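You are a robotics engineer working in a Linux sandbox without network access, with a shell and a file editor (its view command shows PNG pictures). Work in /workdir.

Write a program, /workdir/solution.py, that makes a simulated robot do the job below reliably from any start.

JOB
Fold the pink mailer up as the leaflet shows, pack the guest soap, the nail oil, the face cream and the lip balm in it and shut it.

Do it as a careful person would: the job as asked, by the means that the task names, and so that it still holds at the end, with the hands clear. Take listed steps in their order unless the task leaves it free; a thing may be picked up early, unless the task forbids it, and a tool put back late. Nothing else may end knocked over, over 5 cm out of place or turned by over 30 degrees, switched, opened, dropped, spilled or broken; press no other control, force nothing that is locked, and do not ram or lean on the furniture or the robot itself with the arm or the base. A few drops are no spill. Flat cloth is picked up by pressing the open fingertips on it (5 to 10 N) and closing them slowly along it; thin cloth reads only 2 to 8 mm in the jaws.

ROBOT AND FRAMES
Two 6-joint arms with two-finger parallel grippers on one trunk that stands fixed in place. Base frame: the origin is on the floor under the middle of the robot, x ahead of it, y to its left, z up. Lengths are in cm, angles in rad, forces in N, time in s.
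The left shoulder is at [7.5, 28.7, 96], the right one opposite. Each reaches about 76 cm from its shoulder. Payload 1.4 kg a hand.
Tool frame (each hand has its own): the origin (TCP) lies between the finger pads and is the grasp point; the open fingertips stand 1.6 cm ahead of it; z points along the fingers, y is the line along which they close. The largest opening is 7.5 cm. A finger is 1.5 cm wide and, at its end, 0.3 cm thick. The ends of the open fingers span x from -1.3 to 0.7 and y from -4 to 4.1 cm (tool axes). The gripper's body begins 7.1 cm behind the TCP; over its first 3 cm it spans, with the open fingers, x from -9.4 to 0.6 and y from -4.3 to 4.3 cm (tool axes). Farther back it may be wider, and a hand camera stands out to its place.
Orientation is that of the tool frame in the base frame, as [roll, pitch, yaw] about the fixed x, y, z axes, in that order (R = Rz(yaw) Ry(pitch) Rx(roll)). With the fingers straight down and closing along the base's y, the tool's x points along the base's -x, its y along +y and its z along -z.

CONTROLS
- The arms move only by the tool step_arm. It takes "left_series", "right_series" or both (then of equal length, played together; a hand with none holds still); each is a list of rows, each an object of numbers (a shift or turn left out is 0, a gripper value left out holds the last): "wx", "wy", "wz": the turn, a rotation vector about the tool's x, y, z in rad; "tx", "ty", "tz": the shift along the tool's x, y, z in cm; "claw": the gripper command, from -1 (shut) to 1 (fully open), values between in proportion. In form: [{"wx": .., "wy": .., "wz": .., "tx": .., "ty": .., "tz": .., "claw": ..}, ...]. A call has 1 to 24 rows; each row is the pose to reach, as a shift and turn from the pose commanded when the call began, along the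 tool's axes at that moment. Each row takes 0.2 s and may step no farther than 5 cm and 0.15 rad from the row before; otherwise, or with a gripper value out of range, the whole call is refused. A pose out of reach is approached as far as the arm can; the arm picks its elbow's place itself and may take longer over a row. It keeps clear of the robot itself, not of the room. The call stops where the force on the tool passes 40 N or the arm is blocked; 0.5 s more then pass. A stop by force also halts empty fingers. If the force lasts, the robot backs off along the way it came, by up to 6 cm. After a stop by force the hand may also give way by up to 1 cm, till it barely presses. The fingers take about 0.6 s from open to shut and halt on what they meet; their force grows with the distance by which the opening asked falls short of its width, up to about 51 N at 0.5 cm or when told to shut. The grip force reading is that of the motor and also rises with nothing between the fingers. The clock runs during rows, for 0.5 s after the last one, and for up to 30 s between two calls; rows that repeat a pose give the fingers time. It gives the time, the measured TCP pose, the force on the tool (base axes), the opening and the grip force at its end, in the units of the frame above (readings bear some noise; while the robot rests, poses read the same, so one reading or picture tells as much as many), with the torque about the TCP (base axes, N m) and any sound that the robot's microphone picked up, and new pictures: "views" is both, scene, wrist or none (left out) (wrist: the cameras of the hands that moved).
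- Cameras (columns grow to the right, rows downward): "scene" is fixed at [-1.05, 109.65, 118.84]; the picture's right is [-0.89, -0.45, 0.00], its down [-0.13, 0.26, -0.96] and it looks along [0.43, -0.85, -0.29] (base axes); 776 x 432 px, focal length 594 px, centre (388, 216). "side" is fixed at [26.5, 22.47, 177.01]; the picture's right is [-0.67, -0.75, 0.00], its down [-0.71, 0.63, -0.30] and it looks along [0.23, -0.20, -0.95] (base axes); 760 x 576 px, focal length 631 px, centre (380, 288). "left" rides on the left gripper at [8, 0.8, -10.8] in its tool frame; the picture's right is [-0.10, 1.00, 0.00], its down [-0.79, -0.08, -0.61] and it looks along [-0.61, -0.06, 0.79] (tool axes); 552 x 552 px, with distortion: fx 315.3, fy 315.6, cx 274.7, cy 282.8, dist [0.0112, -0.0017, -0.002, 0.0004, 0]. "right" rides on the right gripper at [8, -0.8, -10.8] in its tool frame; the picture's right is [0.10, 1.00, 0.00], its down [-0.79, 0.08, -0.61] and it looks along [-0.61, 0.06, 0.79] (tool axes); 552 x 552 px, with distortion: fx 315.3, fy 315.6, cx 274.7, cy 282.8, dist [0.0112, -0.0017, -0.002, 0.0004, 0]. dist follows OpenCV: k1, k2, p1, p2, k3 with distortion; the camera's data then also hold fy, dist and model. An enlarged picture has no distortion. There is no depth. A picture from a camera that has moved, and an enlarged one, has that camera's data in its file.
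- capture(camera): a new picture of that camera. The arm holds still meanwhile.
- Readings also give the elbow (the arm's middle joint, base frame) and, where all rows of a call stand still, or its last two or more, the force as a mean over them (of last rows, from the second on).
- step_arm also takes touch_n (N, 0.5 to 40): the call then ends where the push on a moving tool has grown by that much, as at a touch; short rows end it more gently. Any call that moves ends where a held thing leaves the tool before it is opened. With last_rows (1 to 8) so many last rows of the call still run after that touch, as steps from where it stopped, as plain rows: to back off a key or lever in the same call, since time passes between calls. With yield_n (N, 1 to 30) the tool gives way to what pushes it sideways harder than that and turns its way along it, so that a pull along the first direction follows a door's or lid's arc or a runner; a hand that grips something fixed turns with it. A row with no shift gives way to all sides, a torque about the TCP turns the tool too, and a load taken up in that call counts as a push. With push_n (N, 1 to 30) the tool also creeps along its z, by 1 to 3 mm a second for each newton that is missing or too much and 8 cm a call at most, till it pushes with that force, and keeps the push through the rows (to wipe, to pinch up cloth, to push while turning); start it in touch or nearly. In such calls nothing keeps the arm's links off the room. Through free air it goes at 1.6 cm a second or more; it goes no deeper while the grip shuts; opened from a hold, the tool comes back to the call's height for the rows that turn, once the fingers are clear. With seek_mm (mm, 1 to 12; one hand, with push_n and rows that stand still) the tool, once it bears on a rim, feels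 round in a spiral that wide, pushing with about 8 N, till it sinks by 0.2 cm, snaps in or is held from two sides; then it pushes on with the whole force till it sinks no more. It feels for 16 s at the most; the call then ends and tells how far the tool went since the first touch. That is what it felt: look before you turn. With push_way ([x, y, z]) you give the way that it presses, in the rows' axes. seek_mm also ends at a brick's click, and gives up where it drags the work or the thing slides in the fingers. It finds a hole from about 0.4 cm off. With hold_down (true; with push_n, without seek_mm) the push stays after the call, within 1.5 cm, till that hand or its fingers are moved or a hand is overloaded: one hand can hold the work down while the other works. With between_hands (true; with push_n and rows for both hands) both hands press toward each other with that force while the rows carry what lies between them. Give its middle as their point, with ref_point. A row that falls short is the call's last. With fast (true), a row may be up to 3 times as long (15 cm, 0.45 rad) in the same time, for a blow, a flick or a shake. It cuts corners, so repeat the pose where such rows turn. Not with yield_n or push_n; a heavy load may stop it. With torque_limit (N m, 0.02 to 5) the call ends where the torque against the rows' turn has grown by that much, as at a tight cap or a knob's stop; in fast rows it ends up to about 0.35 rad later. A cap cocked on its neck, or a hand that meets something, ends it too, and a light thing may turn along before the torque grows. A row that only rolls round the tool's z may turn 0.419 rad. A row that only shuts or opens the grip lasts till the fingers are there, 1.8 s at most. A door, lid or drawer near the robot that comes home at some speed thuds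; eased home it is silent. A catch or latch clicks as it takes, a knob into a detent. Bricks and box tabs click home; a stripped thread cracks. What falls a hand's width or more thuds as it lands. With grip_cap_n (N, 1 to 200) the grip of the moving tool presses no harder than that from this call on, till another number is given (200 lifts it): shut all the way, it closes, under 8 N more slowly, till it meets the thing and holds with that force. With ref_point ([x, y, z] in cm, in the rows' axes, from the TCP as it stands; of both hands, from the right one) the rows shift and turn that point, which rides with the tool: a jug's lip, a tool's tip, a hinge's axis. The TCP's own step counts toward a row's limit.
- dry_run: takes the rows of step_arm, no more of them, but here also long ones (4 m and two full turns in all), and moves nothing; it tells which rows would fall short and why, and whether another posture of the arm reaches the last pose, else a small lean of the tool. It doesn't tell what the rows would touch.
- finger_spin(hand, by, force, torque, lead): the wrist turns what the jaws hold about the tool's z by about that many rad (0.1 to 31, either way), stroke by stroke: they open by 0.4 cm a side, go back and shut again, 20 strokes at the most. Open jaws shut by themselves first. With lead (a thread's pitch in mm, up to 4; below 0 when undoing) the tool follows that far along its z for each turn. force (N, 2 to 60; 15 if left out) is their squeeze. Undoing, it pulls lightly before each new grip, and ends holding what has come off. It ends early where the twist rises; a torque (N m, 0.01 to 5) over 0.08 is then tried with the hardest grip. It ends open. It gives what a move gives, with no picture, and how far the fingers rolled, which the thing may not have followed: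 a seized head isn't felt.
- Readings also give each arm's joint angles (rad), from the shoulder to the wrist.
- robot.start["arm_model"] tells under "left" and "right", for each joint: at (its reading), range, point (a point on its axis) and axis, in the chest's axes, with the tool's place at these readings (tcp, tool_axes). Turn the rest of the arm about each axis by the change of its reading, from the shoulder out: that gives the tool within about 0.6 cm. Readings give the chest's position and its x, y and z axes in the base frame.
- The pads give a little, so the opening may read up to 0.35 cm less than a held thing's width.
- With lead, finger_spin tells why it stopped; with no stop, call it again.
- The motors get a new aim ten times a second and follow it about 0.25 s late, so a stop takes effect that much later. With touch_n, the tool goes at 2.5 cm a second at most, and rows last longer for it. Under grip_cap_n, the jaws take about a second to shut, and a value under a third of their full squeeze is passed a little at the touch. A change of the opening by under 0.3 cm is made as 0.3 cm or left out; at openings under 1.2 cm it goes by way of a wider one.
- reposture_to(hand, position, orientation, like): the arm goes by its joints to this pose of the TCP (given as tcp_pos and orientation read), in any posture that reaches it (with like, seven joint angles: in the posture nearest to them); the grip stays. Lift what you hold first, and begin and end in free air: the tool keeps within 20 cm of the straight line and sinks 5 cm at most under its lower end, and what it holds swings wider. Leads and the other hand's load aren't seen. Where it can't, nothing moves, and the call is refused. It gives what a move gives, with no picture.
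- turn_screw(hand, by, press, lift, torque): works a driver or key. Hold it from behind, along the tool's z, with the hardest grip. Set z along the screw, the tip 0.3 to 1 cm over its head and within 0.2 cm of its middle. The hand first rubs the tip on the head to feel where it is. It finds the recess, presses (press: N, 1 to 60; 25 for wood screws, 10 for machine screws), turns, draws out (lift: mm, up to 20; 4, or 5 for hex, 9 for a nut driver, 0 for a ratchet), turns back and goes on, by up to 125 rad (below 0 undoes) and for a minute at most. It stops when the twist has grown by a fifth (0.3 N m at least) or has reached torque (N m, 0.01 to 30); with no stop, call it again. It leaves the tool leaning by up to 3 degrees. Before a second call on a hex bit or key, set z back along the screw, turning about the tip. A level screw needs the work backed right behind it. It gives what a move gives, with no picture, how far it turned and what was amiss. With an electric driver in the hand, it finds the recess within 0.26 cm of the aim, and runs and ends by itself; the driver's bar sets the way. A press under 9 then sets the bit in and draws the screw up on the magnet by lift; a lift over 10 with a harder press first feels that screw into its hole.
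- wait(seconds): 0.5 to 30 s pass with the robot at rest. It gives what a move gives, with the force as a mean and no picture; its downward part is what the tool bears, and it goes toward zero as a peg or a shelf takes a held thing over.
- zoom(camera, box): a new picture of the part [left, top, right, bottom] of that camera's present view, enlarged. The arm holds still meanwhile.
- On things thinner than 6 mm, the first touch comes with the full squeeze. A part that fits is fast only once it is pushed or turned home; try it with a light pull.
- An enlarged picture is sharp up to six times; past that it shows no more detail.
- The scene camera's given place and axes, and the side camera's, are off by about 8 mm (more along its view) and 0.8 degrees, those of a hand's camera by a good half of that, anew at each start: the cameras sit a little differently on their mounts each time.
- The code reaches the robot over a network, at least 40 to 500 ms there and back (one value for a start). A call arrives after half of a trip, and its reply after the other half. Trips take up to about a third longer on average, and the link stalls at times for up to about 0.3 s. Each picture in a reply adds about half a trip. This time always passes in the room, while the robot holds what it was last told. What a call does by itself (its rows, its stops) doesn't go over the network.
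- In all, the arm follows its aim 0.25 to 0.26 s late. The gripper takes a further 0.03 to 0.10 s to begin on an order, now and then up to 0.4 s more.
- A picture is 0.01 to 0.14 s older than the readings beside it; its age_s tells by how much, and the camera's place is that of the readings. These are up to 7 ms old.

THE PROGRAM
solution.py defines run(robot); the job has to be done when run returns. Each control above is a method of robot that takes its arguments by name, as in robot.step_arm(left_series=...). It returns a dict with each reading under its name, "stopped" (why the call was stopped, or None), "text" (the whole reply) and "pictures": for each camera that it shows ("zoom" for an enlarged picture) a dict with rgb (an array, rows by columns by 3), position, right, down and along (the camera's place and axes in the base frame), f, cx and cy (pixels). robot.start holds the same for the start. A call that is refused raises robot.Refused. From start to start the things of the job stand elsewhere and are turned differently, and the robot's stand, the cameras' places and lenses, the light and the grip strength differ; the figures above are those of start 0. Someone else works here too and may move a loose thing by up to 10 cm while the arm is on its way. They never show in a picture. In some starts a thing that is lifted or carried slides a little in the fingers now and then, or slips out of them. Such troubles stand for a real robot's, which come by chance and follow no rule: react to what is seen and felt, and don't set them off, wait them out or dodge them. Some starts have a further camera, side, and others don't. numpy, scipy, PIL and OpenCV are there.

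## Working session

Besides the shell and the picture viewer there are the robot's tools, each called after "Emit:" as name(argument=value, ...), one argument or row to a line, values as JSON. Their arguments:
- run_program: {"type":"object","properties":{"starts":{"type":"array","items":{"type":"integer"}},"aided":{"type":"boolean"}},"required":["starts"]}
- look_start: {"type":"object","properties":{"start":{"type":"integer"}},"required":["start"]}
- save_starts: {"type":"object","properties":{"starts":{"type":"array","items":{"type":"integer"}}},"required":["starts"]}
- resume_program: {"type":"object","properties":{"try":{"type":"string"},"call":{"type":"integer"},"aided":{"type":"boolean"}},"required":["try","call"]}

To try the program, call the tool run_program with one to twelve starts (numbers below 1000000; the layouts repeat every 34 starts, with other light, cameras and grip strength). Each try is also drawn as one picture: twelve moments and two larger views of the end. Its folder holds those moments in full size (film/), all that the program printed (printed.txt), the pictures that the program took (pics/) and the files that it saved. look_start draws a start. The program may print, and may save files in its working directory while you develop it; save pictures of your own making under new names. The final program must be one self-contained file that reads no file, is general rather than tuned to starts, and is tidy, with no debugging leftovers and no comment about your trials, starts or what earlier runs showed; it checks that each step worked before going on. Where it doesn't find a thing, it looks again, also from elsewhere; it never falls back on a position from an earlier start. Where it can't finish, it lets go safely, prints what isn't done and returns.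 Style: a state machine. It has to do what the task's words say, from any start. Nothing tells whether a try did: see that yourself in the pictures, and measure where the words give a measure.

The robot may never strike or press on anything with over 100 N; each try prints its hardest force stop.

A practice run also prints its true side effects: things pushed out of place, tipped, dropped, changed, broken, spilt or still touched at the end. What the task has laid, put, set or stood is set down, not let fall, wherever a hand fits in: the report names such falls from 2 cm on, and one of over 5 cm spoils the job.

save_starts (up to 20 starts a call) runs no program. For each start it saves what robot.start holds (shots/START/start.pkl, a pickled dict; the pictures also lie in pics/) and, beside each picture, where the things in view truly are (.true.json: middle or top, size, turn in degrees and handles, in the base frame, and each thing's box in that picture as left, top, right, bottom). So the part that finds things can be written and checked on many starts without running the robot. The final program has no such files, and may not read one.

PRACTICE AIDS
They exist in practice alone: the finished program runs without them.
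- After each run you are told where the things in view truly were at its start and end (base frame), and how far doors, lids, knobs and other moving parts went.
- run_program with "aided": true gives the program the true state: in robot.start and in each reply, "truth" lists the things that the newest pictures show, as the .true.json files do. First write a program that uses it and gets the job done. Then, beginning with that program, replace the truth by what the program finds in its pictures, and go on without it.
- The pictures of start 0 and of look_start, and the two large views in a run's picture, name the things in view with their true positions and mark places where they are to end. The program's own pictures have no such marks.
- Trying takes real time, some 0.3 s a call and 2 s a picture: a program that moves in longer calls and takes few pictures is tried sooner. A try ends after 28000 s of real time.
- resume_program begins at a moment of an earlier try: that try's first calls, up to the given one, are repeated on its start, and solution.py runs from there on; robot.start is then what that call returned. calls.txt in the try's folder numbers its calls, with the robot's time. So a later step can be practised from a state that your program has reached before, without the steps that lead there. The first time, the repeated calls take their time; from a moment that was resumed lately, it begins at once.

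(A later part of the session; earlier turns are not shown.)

```bash
cd /workdir && wc -l src/*.py dev/x.py dev/f5.py && cat mk.sh rs.sh lg.sh && cat dev/x.py dev/f5.py dev/dbg.py
```

```text
  203 src/a_base.py
  156 src/b_box.py
  272 src/c_vision.py
  119 src/d_room.py
  187 src/e_rig.py
  306 src/f_strokes.py
  146 src/g_plan.py
  207 src/h_bench.py
   71 dev/x.py
   19 dev/f5.py
 1686 total
#!/bin/bash
cd /workdir; cat src/[a-j]_*.py dev/dbg.py "$@" > solution.py
#!/bin/bash
# ./rs.sh "RUN:CALL RUN:CALL" file...   builds a solution.py that resumes from one of these checkpoints
cd /workdir; L=$1; shift; ./mk.sh dev/x.py "$@"; echo "CK=[" >> solution.py
for k in $L; do echo "r'''$(cat runs/${k%:*}/ck$(printf %03d ${k#*:}).txt)'''," >> solution.py; done; echo "]" >> solution.py
#!/bin/bash
cd /workdir; N=$(ls runs | tail -1 | cut -c1-3); for d in runs/${1:-$N}_*; do echo "== $d"; cat $d/log.txt; done

import traceback, time, base64, zlib
def calibrate(rig, cal, hand, count):
    arm=rig.arms[hand]; views=[]
    target=apply(on_table(cal.places[-1]),np.array([[5.,0,0]]))[0]
    for far in (32,38,45,55,70):
        q=rig.viewpoints(hand,target,(far-10,far))
        if len(q)>200: break
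    chosen=[arm.aim]
    for k in range(count):
        d=np.linalg.norm((q[:,None]-np.array(chosen))*[1,1,1,1,1,.6],axis=2).min(1); chosen.append(q[d.argmax()])
    chosen=chosen[1:]
    while chosen:
        g=chosen.pop(int(np.argmin([np.abs(c-arm.aim).max() for c in chosen])))
        rig.travel(hand,g,WIDE,margin=3); arm.lags.append((arm.told-arm.q)*arm.way)
        v=rig.view(hand); ok=cal.add(v); views.append(v)
        log(' ',hand,ok,round(cal.misfit),pp(cal.places[-1]),'track',(arm.pose-arm.aimed_pose)[:3,3])
    return views
def full_truth(b):
    r=b.rig.robot; m=b.mailer; T={}
    for P,size in ((m.pose[:3,3],45),(apply(m.frames()[3],np.array([[21.,0,0]]))[0],16),(apply(m.pose,np.array([[0,12.,2]]))[0],12),(apply(m.pose,np.array([[0,-12.,2]]))[0],12)):
        if len(true_angles(list(T.values())))==16: break
        for t in zoom(r,'side' if b.side else 'scene',P,size).get('truth') or []: T[t['name']]=t
    return list(T.values())
def checkpoint(b,tag):
    d=dict(arms={h:{k:(v if k not in('model','balance') else v.__dict__) for k,v in a.__dict__.items()} for h,a in b.rig.arms.items()},room={k:v.astype(np.float16) if k!='free' else v for k,v in b.rig.room.__dict__.items() if k!='near'},mailer=b.mailer.__dict__,holder=b.holder,held=b.held,off=b.off,side=b.side)
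    open(f'ck{b.rig.robot.n:03d}.txt','w').write(base64.b85encode(zlib.compress(pickle.dumps(d))).decode()); log('CHECKPOINT',b.rig.robot.n,tag)
def restore(robot,txt):
    d=min((pickle.loads(zlib.decompress(base64.b85decode(t))) for t in txt[:1 if Spy.twin else 99]),key=lambda d:sum(np.abs(x['q']-np.delete(robot.start[h+'_joint angles'],2)).sum() for h,x in d['arms'].items())); rig=Rig.__new__(Rig); rig.robot=Spy(robot); rig.random=np.random.default_rng(1); rig.reply=robot.start; rig.arms={}
    for h,x in d['arms'].items():
        a=rig.arms[h]=Arm.__new__(Arm); a.__dict__.update(x); a.model=ArmModel(h,None); a.model.__dict__.update(x['model']); a.balance=WhiteBalance(); a.balance.__dict__.update(x['balance']); a.read(robot.start)
    rig.room=Room(); rig.room.__dict__.update(d['room']); rig.room.set_heights(np.where(rig.room.depth<0,-5,rig.room.heights))
    b=DevBench(rig); b.mailer=Mailer(d['mailer']['place'],d['mailer']['angles']); b.holder=d['holder']; b.held=d.get('held'); b.off=d['off']; b.side=d['side']; return b
class DevBench(Bench):
    def make(b,st,p):
        log(plan_text(st,p),'call',b.rig.robot.n); Bench.make(b,st,p)
    def follow(b,hand,poses,openings,forces=(0,0,0)):
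        Bench.follow(b,hand,poses,openings,forces)
        if not getattr(b,'watch',1): return
        r=b.rig.robot; rep=b.rig.reply; tip=(poses[-1]@[0,0,TIP,1])[:3]; T=zoom(r,'scene',(tip+b.mailer.pose[:3,3]+[0,0,4])/2,44)['truth']; z=[t['centre'][2]-74 for t in T if t['name']=='pink mailer']
        log('     ',r.n,hand[0],pp(true_place(T)),np.round(z,1),brief(true_angles(T)),'err',np.round(((b.rig.arms[hand].pose@[0,0,TIP,1])[:3]-tip)@b.mailer.pose[:3,:3],1),'jaw',round(rep[hand+'_opening'],2))
    def let_go(b):
        b.watch=0; Bench.let_go(b); b.watch=1
    def hold(b,*a):
        b.watch=0; Bench.hold(b,*a); b.watch=1
    def look(b,tag='',n=2):
        rig=b.rig; T=full_truth(b); p=true_place(T); A=true_angles(T)
        if p is not None: P=b.off@on_table(p); p=np.array([*P[:2,3],np.arctan2(P[1,0],P[0,0])])
        b.mailer=m=b.mailer.changed(A,p); hand='right' if b.holder=='left' else 'left'; arm=rig.arms[hand]; views=[]; t=apply(m.pose,np.array([[2.,0,4]]))[0]
        for far in (36,45,60):
            q=rig.viewpoints(hand,t,(far-10,far),m)
            if len(q)>30: break
        for k in range(n):
            q=rig.random.permutation(q); rig.travel(hand,q[np.argmin(np.abs(q[:6]-arm.aim).max(1))],WIDE,m); views.append(rig.view(hand)); pickle.dump(m.__dict__,open(f'true{rig.robot.n:03d}.pkl','wb'))
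        f,sd=refine(m,views,np.r_[.5,.5,2*DEG,[3*DEG]*17],(5,3,3,2))
        log(f'{rig.robot.t:.0f}s',tag,'true',pp(p),brief(A),'missing',16-len(A),'\n     fit',pp(f.place-m.place),brief({k:f[k]-m[k] for k in NAMES}))
        b.mailer=m.changed({k:f[k] for k in NAMES[1:] if k not in A},f.place); checkpoint(b,tag)
def setup(robot):
    robot=Spy(robot); rig=Rig(robot); cal=Calibration({h:a.model for h,a in rig.arms.items()}); p0=true_place(robot.truth)
    views=[rig.view(h,robot.start['pictures'][h]) for h in SIDE]; cal.add(views[0])
    rig.travel('right',PARKED['right']); views+=calibrate(rig,cal,'left',7)
    for t in ((55,-15),(66,18),(48,52),(30,22)):
        t=np.array([*t,TABLE]); q=rig.viewpoints('left',t,(35,60)); c=rig.arms['left'].model.camera(q)[:,:3,3]
        rig.travel('left',q[np.argmax(unit(c-t)[:,2]+c[:,2]/100-.1*np.abs(q-rig.arms['left'].aim).max(1))],margin=3); views.append(rig.view('left')); cal.add(views[-1])
    rig.travel('left',PARKED['left']); views+=calibrate(rig,cal,'right',8)
    for v in views: v.pose=rig.arms[v.hand].model.camera(v.q,v.way)
    b=DevBench(rig); b.mailer=Mailer(cal.places[-1]); rig.room.survey(views,b.mailer); b.off=b.mailer.pose@inv(on_table(p0)); b.side='side' in robot.start['pictures']
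    log('true',pp(p0),'est',pp(b.mailer.place),'edge',-rig.room.depth[0,70]); checkpoint(b,'calibrated'); return b
def run(robot):
    try: main(robot)
    except Exception: log(traceback.format_exc()); print(traceback.format_exc()[-300:])
def next_step(m):
    if m['front']<20: return turning_page,
    if m['front']<76: return raising_front,150,10
    if m['back']<72: return raising_back,148,10
    for s in SIDE:
        for e in (' front ear',' back ear'):
            if m[s+e]<72: return folding_ear,s+e,155,10
    for s in SIDE:
        if m[s+' outer']<15: return tilting,s,60
    for s in SIDE:
        if m[s+' outer']<82: return rolling_side,s
def main(robot):
    b=restore(robot,CK) if 'CK' in globals() else setup(robot); done=[]
    while (s:=next_step(b.mailer)) and done.count(s)<2:
        log('--',s[0].__name__,s[1:]); done.append(s)
        try: b.perform(*s)
        except Trouble as t: log('TROUBLE',t)
        b.look(n=1)
    print(len(done),brief({n:b.mailer[n] for n in NAMES}))

import pickle
np.set_printoptions(precision=2, suppress=True, linewidth=200)
def log(*a):
    if log.echo: print(*a)
    else:
        with open('log.txt','a') as f: print(*a,file=f)
log.echo=False
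class Spy:
    """counts calls, keeps truth"""
    def __init__(s, robot): s.r=robot; s.start=robot.start; s.n=0; s.truth=robot.start.get('truth'); s.Refused=robot.Refused; s.t=0
    def __getattr__(s, k):
        f=getattr(s.r,k)
        def g(**kw):
            s.n+=1; r=f(**kw)
            if r.get('pictures'): s.truth=r.get('truth')
            s.t=r.get('time_s',s.t)
            for l in r['text'].split('\n'):
                if any(w in l.lower() for w in ('sound','heard','click','thud','short')): log('   [call',s.n,']',l[:200])
            return r
        return g
_view=Rig.view
def _saving_view(self, hand, picture=None):
    picture = picture or self.robot.capture(camera=hand)['pictures'][hand]
    v=_view(self,hand,picture); p=dict(picture); p['rgb']=cv2.imencode('.jpg',p['rgb'],[cv2.IMWRITE_JPEG_QUALITY,97,cv2.IMWRITE_JPEG_SAMPLING_FACTOR,cv2.IMWRITE_JPEG_SAMPLING_FACTOR_444])[1]
    if not getattr(self.robot,'twin',0) == 1:
        pickle.dump(dict(pic=p,hand=hand,q=v.q,way=v.way,pose=v.pose,own=self.arms[hand].balls(),other=self.arms[OTHER[hand]].balls(),counts=self.arms[hand].balance.counts,truth=self.robot.truth,jaws=self.arms[hand].jaws),open(f'view{self.robot.n:03d}{hand[0]}.pkl','wb'))
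    return v
Rig.view=_saving_view
Spy.twin=0
def true_place(truth):
    T={t['name']:t for t in truth or []}
    if 'pink mailer' not in T: return None
    m=T['pink mailer']; A=[];B=[]
    for n,p in (('front wall',(-5.68,0)),('back wall',(5.68,0)),('right outer wall',(0,-9.33)),('left outer wall',(0,9.33))):
        if 'pink mailer '+n in T: A.append(complex(*p)); B.append(complex(*T['pink mailer '+n]['pivot'][:2]))
    if len(A)<2: return np.array([*m['centre'][:2],wrap((m['yaw']+90)*DEG)])
    A=np.array(A+[0]);B=np.array(B+[complex(*m['centre'][:2])]); yaw=np.angle(((B-B.mean())*np.conj(A-A.mean())).sum()); c=B.mean()-A.mean()*np.exp(1j*yaw)
    return np.array([c.real,c.imag,yaw])
TN={'front wall':'front','back wall':'back','lid':'lid','tuck flap':'tuck'}
for _s in SIDE: TN.update({f'{_s} front ear':f'{_s} front ear',f'{_s} back ear':f'{_s} back ear',f'{_s} outer wall':f'{_s} outer',f'{_s} wall top':f'{_s} top',f'{_s} inner wall':f'{_s} inner',f'{_s} lid wing':f'{_s} wing'})
def true_angles(truth): return {TN[t['name'][12:]]:t['now'] for t in truth or [] if 'now' in t and t['name'][12:] in TN}
def brief(d): return ' '.join(f"{''.join(w[0] for w in k.split()) if ' ' in k else k}={v:.0f}" for k,v in d.items() if abs(v)>=1)
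def pp(p): return 'None' if p is None else f'({p[0]:.2f} {p[1]:.2f} {p[2]/DEG:.1f})'
def zoom(robot, cam, P, size):
    if not hasattr(zoom,'c'): zoom.c={}
    if cam not in zoom.c: zoom.c[cam]=robot.start['pictures'].get(cam) or robot.capture(camera=cam)['pictures'][cam]
    c=zoom.c[cam]; Q=np.array([c['right'],c['down'],c['along']])@(np.array(P)-c['position'])
    x,y=c['f']*Q[0]/Q[2]+c['cx'],c['f']*Q[1]/Q[2]+c['cy']; H,W=c['rgb'].shape[:2]
    w=c['f']*size/Q[2]/2; hh=w*H/W; x=min(max(x,w),W-w); y=min(max(y,hh),H-hh)
    return robot.zoom(camera=cam,box=[int(x-w),int(y-hh),int(x+w),int(y+hh)])
def hzoom(rig,h,P,size):
    a=rig.arms[h]; c=rig.robot.start['pictures'].get(h) or dict(f=315,cx=276,cy=276); Q=apply(inv(a.model.camera(a.q,a.way)),np.array([P]))[0]
    x,y=c['f']*Q[0]/Q[2]+c['cx'],c['f']*Q[1]/Q[2]+c['cy']; w=c['f']*size/Q[2]/2; x,y=np.clip([x,y],w,552-w)
    return rig.robot.zoom(camera=h,box=[int(x-w),int(y-w),int(x+w),int(y+w)])

def pose_text(P): return f"{np.round((P@[0,0,TIP,1])[:3],1).tolist()} up{np.round(-P[:3,2]*10).astype(int).tolist()} cam{np.round(P[:3,0]*10).astype(int).tolist()}".replace(', ',',')
def plan_text(st,p): return f"   plan {p.hand} {p.score:.2f} {pose_text(st.keys[1].pose[p.way])}"+('' if p.hold is None else f" hold {pose_text(p.hold[0])} {p.hold[1]:.1f}")
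```

```bash
cd /workdir && cat src/a_base.py src/b_box.py
```

```text
"""Folds the pink mailer, packs the four things in it and shuts it.

Lengths are in cm. A pose is a 4x4 matrix. The mailer's own frame has its origin in the middle
of its base, u from the front wall to the back wall, v to the left and z up from the table.
"""
import contextlib
import dataclasses
import itertools

import cv2
import numpy as np
from scipy import ndimage
from scipy.spatial import ConvexHull
from scipy.spatial.distance import cdist
from scipy.spatial.transform import Rotation

# ---------------------------------------------------------------- geometry

EX, EY, EZ = np.eye(3)
DEG = np.pi / 180
TABLE = 74.0


def shift(x=0.0, y=0.0, z=0.0):
    """The pose (or stack of poses) of a pure shift."""
    x, y, z = np.broadcast_arrays(x, y, z)
    pose = np.tile(np.eye(4), x.shape + (1, 1))
    pose[..., 0, 3], pose[..., 1, 3], pose[..., 2, 3] = x, y, z
    return pose


def turn(axis, angle):
    """The pose (or stack of poses) of a turn about a unit axis through the origin."""
    x, y, z = axis
    cross = np.array([[0, -z, y, 0], [z, 0, -x, 0], [-y, x, 0, 0], [0, 0, 0, 0]], float)
    angle = np.asarray(angle, float)[..., None, None]
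    return np.eye(4) + np.sin(angle) * cross + (1 - np.cos(angle)) * (cross @ cross)


def nudge(six):
    """The pose of a shift and a rotation vector."""
    pose = shift(*six[:3])
    pose[:3, :3] = Rotation.from_rotvec(six[3:]).as_matrix()
    return pose


def as_six(pose):
    """The shift and rotation vector of a pose (or stack of poses)."""
    return np.concatenate([pose[..., :3, 3], Rotation.from_matrix(pose[..., :3, :3]).as_rotvec()], -1)


def apply(pose, points):
    return points @ np.swapaxes(pose[..., :3, :3], -1, -2) + pose[..., None, :3, 3]


def unit(vectors):
    return vectors / (np.linalg.norm(vectors, axis=-1, keepdims=True) + 1e-12)


def wrap(angle):
    return (angle + np.pi) % (2 * np.pi) - np.pi


def on_table(place):
    """The pose of a place (x, y, yaw) on the table."""
    place = np.asarray(place, float)
    return shift(place[..., 0], place[..., 1], TABLE) @ turn(EZ, place[..., 2])


inv = np.linalg.inv
DOWN = turn(EY, np.pi)


class Trouble(Exception):
    """A step could not be carried out."""


# ---------------------------------------------------------------- the arms

SIDE = {'left': 1.0, 'right': -1.0}
OTHER = {'left': 'right', 'right': 'left'}
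JOINT_LOW = np.array([-2.583, -1.536, 0.42, -1.536, 0.2, -2.059])
JOINT_HIGH = np.array([3.019, 2.059, 2.75, 1.536, 2.94, 2.059])
JOINT_STIFFNESS = np.array([6600, 6600, 7050, 1030, 1030, 850])  # N cm for each rad
UNREAD_GIVE = 0.06  # the share of a joint's give that its motor does not see
UPPER_ARM, FOREARM, FOREARM_RISE, WRIST_LINK = 26.4, 24.5, 6.0, 7.4
WRIST_TO_TCP = np.array([4.4, 0.0, 16.63])
TIP = 1.6
WIDE = 7.5


def link_poses(hand, q):
    """The poses of the six links at joint angles q; the last is the tool's."""
    s = SIDE[hand]
    q = np.moveaxis(np.asarray(q, float), -1, 0)
    steps = (shift(6, 30 * s, 96) @ turn(EZ, -s * q[0]),
             shift(2) @ turn(EY, q[1]),
             shift(z=UPPER_ARM) @ turn(EY, q[2] - np.pi / 2),
             shift(FOREARM, 0, FOREARM_RISE) @ turn(EY, q[3] - np.pi / 2),
             shift(z=-WRIST_LINK) @ turn(EX, s * (q[4] - np.pi / 2)),
             turn(EZ, s * q[5]) @ DOWN @ shift(*WRIST_TO_TCP))
    return list(itertools.accumulate(steps, np.matmul))


def tool_pose(hand, q):
    return link_poses(hand, q)[-1]


def tip_of(pose):
    return pose[..., :3, 3] + TIP * pose[..., :3, 2]


def joint_angles(hand, pose):
    """Inverse kinematics; NaN where the pose is too far away."""
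    s = SIDE[hand]
    wrist = (pose @ shift(*-WRIST_TO_TCP))[..., :3, 3] - [6, 30 * s, 96]
    bearing = np.arctan2(wrist[..., 1], wrist[..., 0])
    m = turn(EZ, -bearing) @ pose @ DOWN
    pitch = np.arctan2(m[..., 0, 2], m[..., 2, 2])
    lean = -np.arcsin(np.clip(m[..., 1, 2], -1, 1))
    roll = np.arctan2(m[..., 1, 0], m[..., 1, 1])
    out = np.hypot(wrist[..., 0], wrist[..., 1]) - 2 + WRIST_LINK * np.sin(pitch)
    up = wrist[..., 2] + WRIST_LINK * np.cos(pitch)
    span, fore = np.hypot(out, up), np.hypot(FOREARM, FOREARM_RISE)
    with np.errstate(invalid='ignore'):
        shoulder = np.arctan2(out, up) - np.arccos((UPPER_ARM**2 + span**2 - fore**2) / (2 * UPPER_ARM * span))
        elbow = np.arccos((span**2 - UPPER_ARM**2 - fore**2) / (2 * UPPER_ARM * fore))
    elbow = elbow + np.arctan2(FOREARM_RISE, FOREARM)
    return np.stack([-s * bearing, shoulder, elbow, pitch - shoulder - elbow + np.pi, s * lean + np.pi / 2, s * roll], -1)


def joint_room(q):
    """How far (rad) the joints are from their nearest limit."""
    return np.nan_to_num(np.minimum(q - JOINT_LOW, JOINT_HIGH - q), nan=-9.0).min(-1)


def ease(q, elbow=0.85):
    """Like joint_room, but a stretched arm, which is less exact, counts as a limit too."""
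    return np.fmin(joint_room(q), q[..., 2] - elbow)


def gravity_torques(hand, q):
    """The torques (N m) that the arm's weight puts on its joints."""
    links = link_poses(hand, q)
    at = [link[..., :3, 3] for link in links]
    masses = ((1, (at[1] + at[2]) / 2, 1.24), (2, (at[2] + at[3]) / 2, 0.85), (3, (at[3] + at[4]) / 2, 0.46),
              (4, at[4], 0.35), (4, at[4] + 6 * links[5][..., :3, 2], 0.7))
    torques = np.zeros(np.shape(q))
    for j in range(1, 5):
        axis = links[j][..., :3, 1] if j < 4 else SIDE[hand] * links[j][..., :3, 0]
        lever = sum(mass * (middle - at[j]) for link, middle, mass in masses if link >= j)
        torques[..., j] = 0.0981 * (lever[..., 0] * axis[..., 1] - lever[..., 1] * axis[..., 0])
    return torques


def yielding(hand, q, force):
    """How far the soft joints give when the fingertips push with a force (N)."""
    links, s = link_poses(hand, q), SIDE[hand]
    axes = np.stack([link[..., :3, :3] @ axis for link, axis in zip(links, (-s * EZ, EY, EY, EY, s * EX, -s * EZ))], -2)
    pivots = np.stack([link[..., :3, 3] for link in links[:5] + links[4:5]], -2)
    moves = np.cross(axes, apply(links[5], TIP * EZ[None]) - pivots)
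    return (moves * np.asarray(force)[..., None, :]).sum(-1) / JOINT_STIFFNESS


class ArmModel:
    """Where a tool and its camera truly are, given the motors' angles."""

    OFFSET, SAG, PLAY, BACKLASH, FOOT, MOUNT = (slice(k, k + 6) for k in range(0, 36, 6))
    USUAL = np.r_[np.zeros(6), np.array([0, .05, .05, .35, .35, 0, 0, .05, 0, .1, .22, 0,
                                         -.17, -.04, 0, -.04, -.07, -.03]) * DEG, 0, 0, 0, 0, -DEG, 0, np.zeros(6)]
    SPREAD = np.r_[np.array([.4, .7, .7, 2.5, 2, 2, .001, .04, .05, .15, .15, .001, .001, .05, .03, .1, .1, .001,
                             .08, .04, .03, .05, .06, .06]) * DEG,
                   1, .4, .8, .6 * DEG, .6 * DEG, .3 * DEG, .6, .6, .6, .4 * DEG, .4 * DEG, .5 * DEG]

    def __init__(self, hand, camera_mount):
        self.hand = hand
        self.camera_mount = camera_mount
        self.errors = self.USUAL.copy()

    def _foot(self, errors):
        foot = shift(6, 30 * SIDE[self.hand], 90)
        return foot @ nudge(errors[self.FOOT]) @ inv(foot)

    def _bend(self, q, errors):
        load = gravity_torques(self.hand, q)
        return errors[self.OFFSET] + errors[self.SAG] * load + errors[self.PLAY] * np.tanh(load / 0.1)

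    def links(self, q, way=0.0, errors=None):
        errors = self.errors if errors is None else errors
        foot = self._foot(errors)
        return [foot @ link for link in link_poses(self.hand, q + self._bend(q, errors) + errors[self.BACKLASH] * way)]

    def tool(self, q, way=0.0):
        return self.links(q, way)[-1]

    def camera(self, q, way=0.0, errors=None):
        errors = self.errors if errors is None else errors
        return self.links(q, way, errors)[-1] @ self.camera_mount @ nudge(errors[self.MOUNT])

    def joints(self, pose):
        """The motor angles that bring the tool to a true pose."""
        true = joint_angles(self.hand, inv(self._foot(self.errors)) @ pose)
        return true - self._bend(true - self.errors[self.OFFSET], self.errors)


# ---------------------------------------------------------------- the mailer

CARD = 0.2
HALF_DEPTH, HALF_WIDTH = 5.68, 9.33


def _arc(u, v, radius, first, last, count):
    return [(u + radius * np.cos(a), v + radius * np.sin(a)) for a in np.linspace(first, last, count) * DEG]


def _both_halves(half):
    return half + [(u, -v) for u, v in half[::-1] if abs(v) > 1e-6]


def _make_panels():
    """For each panel of the flat blank: its parent, a point and the axis of its crease, and its outline."""
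    panels = {
        'base': (None, (0, 0), (1, 0), _both_halves([(-5.68, 9.33), (5.68, 9.33)])),
        'front': ('base', (-5.68, 0), (0, 1),
                  _both_halves([(-5.68, 9.0), (-11.43, 9.0)] + _arc(-11.43, 0, 1.05, 90, 0, 4))),
        'back': ('base', (5.68, 0), (0, -1), _both_halves([(5.68, 9.0), (11.4, 9.0)])),
        'lid': ('back', (11.4, 0), (0, -1), _both_halves([(11.4, 8.2), (22.3, 8.2)])),
        'tuck': ('lid', (22.3, 0), (0, -1), _both_halves([(22.3, 7.73)] + _arc(25.25, 5.53, 2.2, 90, 0, 5)))}
    ear = [(6.0, 9.0), (6.0, 13.75), (6.4, 14.22), (9.65, 14.22), (11.05, 11.7), (11.25, 9.0)]
    wing = [(11.65, 8.2), (12.1, 9.65), (13.0, 10.85), (14.4, 12.0), (16.25, 13.07), (19.93, 13.07), (21.65, 8.2)]
    for side, s in SIDE.items():
        for name, parent, crease, outline in (
                ('front ear', 'front', 9.0, [(-u, v) for u, v in ear]),
                ('back ear', 'back', 9.0, ear),
                ('outer', 'base', 9.33, [(-5.78, 9.33), (5.78, 9.33), (5.78, 15.15), (-5.78, 15.15)]),
                ('top', f'{side} outer', 15.15, [(-5.38, 15.15), (5.38, 15.15), (5.35, 15.85), (-5.35, 15.85)]),
                ('inner', f'{side} top', 15.85, [(-5.35, 15.85), (5.35, 15.85), (5.05, 21.37), (4.0, 21.37), (3.8, 21.7),
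                                                (2.1, 21.7), (1.9, 21.37), (-1.9, 21.37), (-2.1, 21.7), (-3.8, 21.7),
                                                (-4.0, 21.37), (-5.05, 21.37)]),
                ('wing', 'lid', 8.2, wing)):
            panels[f'{side} {name}'] = (parent, (0, s * crease), (s, 0), [(u, s * v) for u, v in outline])
    return panels


PANELS = _make_panels()
NAMES = list(PANELS)
PARENT = [NAMES.index(p[0]) if p[0] else -1 for p in PANELS.values()]
CREASE_AT = np.array([(*p[1], 0.0) for p in PANELS.values()])
CREASE_AXIS = np.array([(*p[2], 0.0) for p in PANELS.values()])
OUTLINES = [np.array([(u, v, 0.0) for u, v in p[3]]) for p in PANELS.values()]
CREASE_LENGTH = {name: np.ptp(outline[np.abs((outline - at) @ np.cross(axis, EZ)) < 0.01] @ axis)
                 for name, outline, at, axis in list(zip(NAMES, OUTLINES, CREASE_AT, CREASE_AXIS))[1:]}
HULLS = [ConvexHull(outline[:, :2]).equations for outline in OUTLINES]


def _ancestry():
    """[i, j] tells whether panel i moves with the crease of panel j."""
    moves = np.eye(len(NAMES), dtype=bool)
    for i in range(1, len(NAMES)):
        moves[i] |= moves[PARENT[i]]
    return moves


def _panel_chart():
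    chart = np.full((1000, 1000), 255, np.uint8)
    for i, outline in enumerate(OUTLINES):
        cv2.fillPoly(chart, [np.round((outline[:, :2] + [15, 25]) * 320).astype(np.int32)], i, shift=4)
    return chart


MOVES_WITH = _ancestry()
PANEL_CHART = _panel_chart()


def panel_at(points):
    """The number of the panel at these points of the flat blank; 255 off it."""
    cell = np.clip(np.nan_to_num((points[..., :2] + [15, 25]) * 20 + 0.5), 0, 999).astype(int)
    return PANEL_CHART[cell[..., 1], cell[..., 0]]


def _rim_samples(spacing=0.5):
    """Points along all outlines: their panel, place, outward direction, and whether they lie on a cut edge."""
    rows = []
    for i, outline in enumerate(OUTLINES):
        ends = np.roll(outline, -1, 0)
        winding = np.sign(np.cross(outline, ends)[:, 2].sum())
        for a, b in zip(outline, ends):
            count = int(np.linalg.norm(b - a) / spacing)
            outward = winding * np.cross(unit(b - a), EZ)
            rows += [(i, a + (b - a) * (k + 0.5) / count, outward) for k in range(count)]
    panel, point, outward = map(np.array, zip(*rows))
    return panel, point, outward, panel_at(point + 0.12 * outward) == 255


def _face_samples():
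    points = np.array([(u, v, 0.0) for u in np.arange(-11.3, 28) for v in np.arange(-21.0, 22)])
    panel = panel_at(points)
    return np.r_[panel[panel != 255], RIM_PANEL[RIM_CUT]], np.r_[points[panel != 255], RIM_POINT[RIM_CUT]]


RIM_PANEL, RIM_POINT, RIM_OUT, RIM_CUT = _rim_samples()
FACE_PANEL, FACE_POINT = _face_samples()


class Mailer:
    """The mailer's place (x, y, yaw), its creases' angles (in degrees when indexed) and the panel that it lies on."""

    def __init__(self, place, angles=None, lying='base'):
        self.place = np.array(place, float)
        self.lying = lying
        self.angles = np.zeros(len(NAMES)) if angles is None else np.array(angles, float)

    def __getitem__(self, name):
        return self.angles[NAMES.index(name)] / DEG

    def changed(self, angles=(), place=None, lying='base'):
        other = Mailer(self.place if place is None else place, self.angles, lying)
        for name, angle in dict(angles).items():
            other.angles[NAMES.index(name)] = angle * DEG
        return other

    @property
    def pose(self):
        return on_table(self.place)

    def frames(self):
        """For each panel, the pose that takes it from the flat blank to where it is."""
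        folds = np.tile(np.eye(4), (len(NAMES), 1, 1))
        folds[:, :3, :3] = Rotation.from_rotvec(CREASE_AXIS * self.angles[:, None]).as_matrix()
        folds[:, :3, 3] = CREASE_AT - np.einsum('nij,nj->ni', folds[:, :3, :3], CREASE_AT)
        for i in range(1, len(NAMES)):
            folds[i] = folds[PARENT[i]] @ folds[i]
        return self.pose @ shift(z=CARD / 2) @ inv(folds[NAMES.index(self.lying)]) @ folds

    def frame(self, name):
        """One panel's pose in the mailer's own frame."""
        return inv(self.pose) @ self.frames()[NAMES.index(name)]

    def points(self):
        """Points all over the card."""
        return apply(self.frames()[FACE_PANEL], FACE_POINT[:, None])[:, 0]

    def distance(self, points, panels=NAMES):
        """How far points are from the card."""
        flat = np.ascontiguousarray(points.reshape(-1, 3).T, np.float32)
        nearest = np.full(flat.shape[1], np.inf, np.float32)
        for name, back, hull in zip(NAMES, inv(self.frames()), HULLS):
            if name in panels:
                planes = np.r_[back[2:3], hull @ back[[0, 1, 3]]].astype(np.float32)
                beyond = planes[:, :3] @ flat + planes[:, 3:]
                nearest = np.minimum(nearest, beyond[0]**2 + np.maximum(beyond[1:].max(0), 0)**2)
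        return np.sqrt(nearest).reshape(points.shape[:-1]) - CARD / 2

    def by_crease(self, name, along, radius, angle=None, behind=0.0):
        """A point of the mailer's frame on a panel folded to an angle, or so far behind its outer face."""
        i = NAMES.index(name)
        shape = self if angle is None else self.changed({name: angle})
        flat = CREASE_AT[i] + np.multiply.outer(along, np.abs(CREASE_AXIS[i])) + radius * np.cross(EZ, CREASE_AXIS[i])
        return apply(inv(self.pose) @ shape.frames()[i], np.atleast_2d(flat - (behind + CARD / 2) * EZ))
```

```bash
cd /workdir && cat src/f_strokes.py
```

```text
# ---------------------------------------------------------------- strokes

CREASE_MOMENT = 1.9  # N cm for each cm of a crease that gives way


def hand_pose(at, heading=0, lean=0, pitch=0, twist=0, outer=0):
    """The tool poses that put the fingertips at a point; angles are in degrees.

    The heading (from v) tells which way is outward. The hand leans that way, pitches in the plane of its
    fingers and twists about its own axis. The point lies `outer` cm outward of the middle between the tips.
    """
    corner = 0.6 * np.abs(np.sin(pitch * DEG))
    return (shift(*np.transpose(at)) @ turn(EZ, heading * DEG) @ turn(EX, -lean * DEG) @ shift(0, -outer, corner)
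            @ turn(EY, pitch * DEG) @ shift(z=TIP) @ turn(EZ, twist * DEG) @ DOWN)


def spot(u, v, z):
    return np.column_stack(np.broadcast_arrays(u, v, z))


def steps(first, last, most):
    """Evenly spaced values after the first, up to the last."""
    return np.linspace(first, last, int(np.ceil(abs(last - first) / most)) + 1)[1:]


def heading_of(direction):
    return np.arctan2(-direction[0], direction[1]) / DEG


def rest_angle(angle, dwell=0.0):
    """Where a crease springs back to after it was held at an angle for so long."""
    return (0.66 - 0.12 * np.exp(-dwell / 7)) * (angle - 12)


def effort(rest, angle):
    """The share of its full moment with which a crease that rests at one angle resists being held at another."""
    return np.clip((angle - rest) / (12 + 0.6 * rest), -1, 1)


def card_gaps(mailer, poses, openings, touched=(), behind=0.0):
    """How far hands stay from the card, but for fingertips on the touched panels; gaps near the tips count for more."""
    back, radii = BEHIND_TIP[:len(HAND_BALLS)], HAND_BALLS[:, 3]
    balls = hand_balls(mailer.pose @ poses, openings)
    distance = np.minimum(mailer.distance(balls, [name for name in NAMES if name not in touched]),
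                          np.where(back > behind, mailer.distance(balls, touched), np.inf))
    return ((distance - radii) * np.clip(7 / back, 1, 3)).min(-1)


@dataclasses.dataclass
class Key:
    """A moment of a stroke: the mailer's shape, and pose, opening and push for each of the stroke's ways."""
    shape: Mailer
    pose: np.ndarray = None
    opening: np.ndarray = 0.0
    force: np.ndarray = 0.0
    touched: tuple = ()
    behind: float = 4.5
    pace: float = 1.0
    dwell: float = 0.0
    held: bool = True


class Stroke:
    """Many ways for a hand to make one stroke on the mailer, while the other hand may hold it down."""

    def __init__(self, mailer, random, count, **first):
        self.mailer, self.random, self.count = mailer, random, count
        self.hold_area = ((-11, -21), (22, 21))
        self.latest, self.keys = Key(mailer, **first), []
        self.gaps, self.costs = np.full(count, 9.0), np.zeros(count)

    def between(self, low, high):
        return self.random.uniform(low, high, self.count)

    def either(self, *values):
        return self.random.choice(values, self.count)

    def add(self, **changes):
        key = self.latest = dataclasses.replace(self.latest, **{'dwell': 0.0, **changes})
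        key.opening, key.force = np.broadcast_to(key.opening, self.count), np.broadcast_to(key.force, (self.count, 3))
        self.keys.append(key)
        clear = self.gaps > 0
        gaps = card_gaps(key.shape, key.pose[clear], key.opening[clear], key.touched, key.behind)
        self.gaps[clear] = np.minimum(self.gaps[clear], gaps)

    def leg(self, way, k):
        """The poses, openings and forces of the rows that lead to key k."""
        last, key = self.keys[k - 1:k + 1]
        begin, end = last.pose[way] @ shift(z=TIP), key.pose[way] @ shift(z=TIP)
        move = as_six(inv(begin) @ end)
        size = max(np.linalg.norm(move[:3]), np.linalg.norm(move[3:]) / 0.1, abs(key.opening[way] - last.opening[way]) / 1.2,
                   np.linalg.norm(key.force[way] - last.force[way]) / 2.5, 0.01)
        count = [np.ceil(size / key.pace)]
        return (np.array([begin @ nudge(six) @ shift(z=-TIP) for six in subdivided([0 * move, move], count)]),
                subdivided([last.opening[way], key.opening[way]], count), subdivided([last.force[way], key.force[way]], count))


class Hook(Stroke):
    """The pad of the outer finger catches the edge of a panel and takes it along as a level crease folds."""

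    def aim(self, crease, panel, edge, leans, pitches=(-50, 50), lying='base'):
        self.crease, self.panel, self.edge, self.lying = crease, panel, edge, lying
        self.away = np.cross(EZ, CREASE_AXIS[NAMES.index(panel)])
        self.lean, self.pitch, self.twist = self.between(*leans), self.between(*pitches), self.either(0, 180)
        self.costs += np.abs(self.pitch) / pitches[1] / 3

    def move(self, angle, depth, push=0.0, squeeze=None, down=0.0, gap=0.0, raised=0.0, **changes):
        """The edge lies so deep on the pad, which pushes across the card, squeezes along it and presses down."""
        shape = self.mailer.changed({self.crease: angle}, lying=self.lying)
        opening = np.interp(angle, [15, 50], [WIDE, 2.5])
        frame = shape.frame(self.panel)
        along, normal = frame[:3, :3] @ self.away, frame[:3, 2]
        rise = np.arctan2(along[2], along @ self.away)
        slope = np.maximum((90 - self.lean) * DEG, rise)[:, None]
        tip = (apply(frame, self.edge) - depth * (np.cos(slope) * self.away + np.sin(slope) * EZ)
               - CARD / 2 * normal + gap * self.away + raised * EZ)
        lever = ((self.edge - CREASE_AT[NAMES.index(self.crease)]) @ self.away)[:, None] - depth * (slope == rise)
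        push = push * CREASE_MOMENT * CREASE_LENGTH[self.crease] / lever
        if squeeze is None:
            squeeze = push * np.tan(np.maximum(slope - rise + np.interp(angle, [60, 90, 125, 150], [-15, 30, 30, 15]) * DEG, 0))
        self.add(shape=shape, pose=hand_pose(tip, heading_of(self.away), self.lean, self.pitch, self.twist, opening / 2),
                 opening=opening, force=push * normal - squeeze * along - down * EZ, **changes)

    def fold(self, angle, depth, dwell):
        """Folds the crease to an angle, and goes back with it till it is at rest."""
        start = self.mailer[self.crease]
        rest = max(rest_angle(angle, dwell), start)
        self.move(start, depth, gap=depth, raised=depth + 2)
        self.move(start, depth, gap=depth)
        for now in np.r_[start, steps(start, angle, 17)]:
            self.move(now, depth, effort(start, now), pace=0.7, dwell=dwell * (now == angle))
        for now in steps(angle, rest, 25):
            self.move(now, depth, effort(rest, now), pace=1.0)
        self.move(rest, depth, gap=2.0)
        self.move(rest, depth, gap=2.5, raised=depth + 2.5, pace=1.5)
        return self


def front_edge(stroke):
    return spot(-11.43, stroke.between(2.8, 7.3) * stroke.either(-1, 1), 0)


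def turning_page(mailer, random):
    """With the lid held down, the front is lifted like a page, which breaks the back crease.

    The fingers then take the front wall and set it down upright, which breaks its crease too.
    """
    stroke = Hook(mailer, random, 1200, touched=('front', 'base'))
    stroke.aim('back', 'front', front_edge(stroke), (6, 12), (-35, 35), 'back')
    stroke.hold_area = ((8, -12), (14, 12))

    def grip(back, front, opening=0.0, outer=0.0, lying='back', **changes):
        shape = mailer.changed({'back': back, 'front': front}, lying=lying)
        pose = hand_pose(stroke.edge + 2.8 * EX, heading_of(-EX), 90, stroke.pitch, stroke.twist, outer)
        stroke.add(shape=shape, pose=shape.frame('front') @ pose, opening=opening, **changes)

    start = max(mailer['back'], 9)
    if mailer['back'] < 7:
        stroke.move(0, 0, gap=0.7, raised=2.5)
        stroke.move(0, 0, gap=0.7, pace=0.7)
        stroke.move(0, 0, gap=0.7, down=2.5)
        stroke.move(0, 0, squeeze=2.5, down=2.5, pace=0.4)
        stroke.move(0, 0, squeeze=7, down=5.5, pace=0.8, dwell=0.1)
        stroke.move(0, 0, squeeze=7, pace=1.5)
        stroke.move(12, 0, 1, squeeze=7)
        stroke.move(32, 0, 1, squeeze=6.5)
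        stroke.move(12, 0, squeeze=1)
        stroke.move(12, 0, gap=1.2)
    else:
        stroke.move(start, 2, gap=1.5, raised=4.5)
    stroke.move(start, 2, gap=1.2, pace=0.8)
    stroke.move(start, 2, squeeze=1.5)
    for now in steps(start, 62, 15):
        stroke.move(now, 2, effort(start, now), dwell=0.1 * (now == 62))
    grip(78, 0, 2.5, 1.1, behind=6, force=[2, 0, 0])
    grip(78, 0, dwell=5)
    grip(58, 30, force=0.0)
    grip(35, 55)
    grip(0, 90, held=False)
    grip(35, 110, lying='base', dwell=6)
    grip(35, 80, lying='base')
    stroke.add(shape=mailer.changed({'back': 35, 'front': 60}), opening=4.5)
    stroke.add(pose=stroke.latest.pose @ shift(z=-5))
    return stroke


def raising_front(mailer, random, angle, dwell):
    stroke = Hook(mailer, random, 600, touched=('front',))
    stroke.aim('front', 'front', front_edge(stroke), (45 - min(mailer['front'], 60), 30))
    return stroke.fold(angle, 1.2, dwell)


def raising_back(mailer, random, angle, dwell):
    """The back wall is folded by way of a wing of the lid, whose creases are still stiff."""
    stroke = Hook(mailer, random, 3000, touched=('left wing', 'right wing'))
    share = stroke.between(0.45, 0.7)
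    edge = spot(21.65 - 1.72 * share, stroke.either(-1, 1) * (8.2 + 4.87 * share), 0)
    stroke.aim('back', 'lid', edge, (25 - min(mailer['back'], 60), 45))
    return stroke.fold(angle, 2.4, dwell)


class Pinch(Stroke):
    """The fingers take a panel by its faces and move with it."""

    def take(self, panel, at, away, pitches, depth, opening=3.5):
        self.panel, self.away, self.depth = panel, away, depth
        self.pitch = self.between(*pitches)
        self.grip = hand_pose(at - depth * away, heading_of(away), 90, self.pitch, self.either(0, 180))
        self.move(self.mailer, depth + 2.5, opening=opening, touched=(panel,), behind=depth + 3)
        self.move(self.mailer)
        self.add(opening=0.0, dwell=0.4)

    def move(self, shape, drawn=0.0, **changes):
        self.add(shape=shape, pose=shape.frame(self.panel) @ shift(*drawn * self.away) @ self.grip, **changes)

    def leave(self):
        self.add(opening=self.keys[0].opening, force=0.0, dwell=0.2, pace=1.0)
        self.move(self.latest.shape, self.depth + 2.5)
        return self


def taking_front(mailer, random, count=100):
    stroke = Pinch(mailer, random, count, held=False)
    stroke.take('front', spot(-11.43, stroke.between(-6, 6), 0), -EX, (-50, 50), 2.8)
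    stroke.costs += np.abs(stroke.pitch) / 150
    return stroke


def tilting(mailer, random, side, angle):
    """The mailer is tilted onto a side flap, which the table so bends up."""
    stroke, name = taking_front(mailer, random, 500), f'{side} outer'
    rest = rest_angle(angle, 5)
    for now in np.r_[steps(0, angle, 15), steps(angle, 0, 15)]:
        stroke.move(mailer.changed({name: now}, lying=name), dwell=5 * (now == angle))
    stroke.latest.shape = mailer.changed({name: rest})
    return stroke.leave()


def folding_ear(mailer, random, name, angle, dwell):
    return pushing(mailer, random, name, 4.2, (7.0, 8.6) if 'back' in name else (-8.6, -7.0), angle, dwell)


def pushing(mailer, random, name, radius, along, angle, dwell):
    """The tip of the shut fingers pushes a panel to an angle and lets it spring back."""
    stroke = Stroke(mailer, random, 30000, touched=(name,), behind=1.5)
    along, start = stroke.between(*along), mailer[name]
    way = np.sign(angle - start)
    rest = max(rest_angle(angle, dwell), start) if way > 0 else start
    first = np.array([stroke.between(-80, 80), stroke.between(-80, 80), stroke.between(-180, 180)])
    change = random.normal(0, abs(angle - start) / 4, first.shape)
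    stroke.costs += np.linalg.norm(change, axis=0) / 400

    def move(now, push=0.0, gap=0.0, drawn=0.0, **changes):
        lean, pitch, twist = first + change * (now - start) / (angle - start)
        pose = turn(EX, -lean * DEG) @ turn(EY, pitch * DEG) @ turn(EZ, twist * DEG)
        middle = mailer.by_crease(name, along, radius, now, -CARD / 2)
        normal = (mailer.by_crease(name, along, radius, now, way - CARD / 2) - middle)[0]
        offset = gap + CARD / 2 + np.abs(normal @ pose[:, :3, :3]) @ [0.6, 0.3, 0]
        stroke.add(shape=mailer.changed({name: now}), **changes,
                   force=-normal * abs(push) * CREASE_MOMENT * CREASE_LENGTH[name] / radius,
                   pose=shift(*(middle + np.outer(offset, normal)).T) @ pose @ shift(z=TIP + drawn) @ DOWN)

    move(start, gap=1.2, drawn=5)
    move(start, gap=1.2)
    for now in np.r_[start, steps(start, angle, 20)]:
        move(now, effort(start, now), pace=0.6, dwell=dwell * (now == angle))
    for now in steps(angle, rest, 25):
        move(now, effort(rest, now), pace=0.7)
    move(rest, gap=1.2)
    move(rest, gap=1.2, drawn=5, pace=1.2)
    return stroke


def rolling_side(mailer, random, side):
    """The inner finger pushes a side flap up and over the ears, then both fingers squeeze the double wall."""
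    names = [f'{side} {part}' for part in ('outer', 'top', 'inner')]
    stroke = Stroke(mailer, random, 600, touched=names)
    stroke.hold_area = ((-5, -7.5), (5, 7.5))
    u, pitch, twist, slant = stroke.between(-1, 1.5), stroke.between(-45, 45), stroke.either(0, 180), stroke.between(15, 40)

    def move(angles, at, lean, opening, **changes):
        pose = hand_pose(spot(u, SIDE[side] * at.real, at.imag), heading_of(SIDE[side] * EY), lean, pitch, twist, -opening / 2)
        stroke.add(shape=mailer.changed(zip(names, angles)), pose=pose, opening=opening, **changes)

    start = [mailer[name] for name in names]
    for k, now in enumerate(np.r_[start[0], steps(start[0], 90, 15)]):
        angles = [now, *start[1:]]
        edge = mailer.changed({names[0]: now}).frame(names[2]) @ [0, SIDE[side] * 21.37, 0, 1]
        slope = np.maximum(102 - slant, sum(angles)) * DEG
        tip = complex(abs(edge[1]), edge[2]) - (2.0 + 0.45j) * np.exp(1j * slope)
        if k == 0:
            move(angles, tip + 2.5 + 4j, slant, 0.0)
            move(angles, tip + 2.0, slant, 0.0)
        move(angles, tip, slant, np.interp(now, [45, 90], [0, 5]), pace=0.8)
    move((90, 45, 0), 6.4 + 8.9j, 20, 5.0, pace=0.5)
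    move((90, 90, 0), 5.3 + 6.3j, 20, 5.0)
    move((90, 90, 25), 5.2 + 4.6j, 10, 5.0)
    move((90, 90, 45), 5.6 + 3.2j, 0, 4.6)
    move((90, 90, 70), 7.0 + 2.2j, 0, 3.0)
    move((90, 90, 90), 8.45 + 1.9j, 0, 1.05, touched=[name for name in NAMES if side in name])
    move((90, 90, 90), 8.98 + 1.9j, 0, 0.0, dwell=2)
    move((90, 90, 90), 7.0 + 1.9j, 0, 4.0, pace=1.0)
    move((90, 90, 90), 7.0 + 8.5j, 0, 4.0)
    return stroke
```

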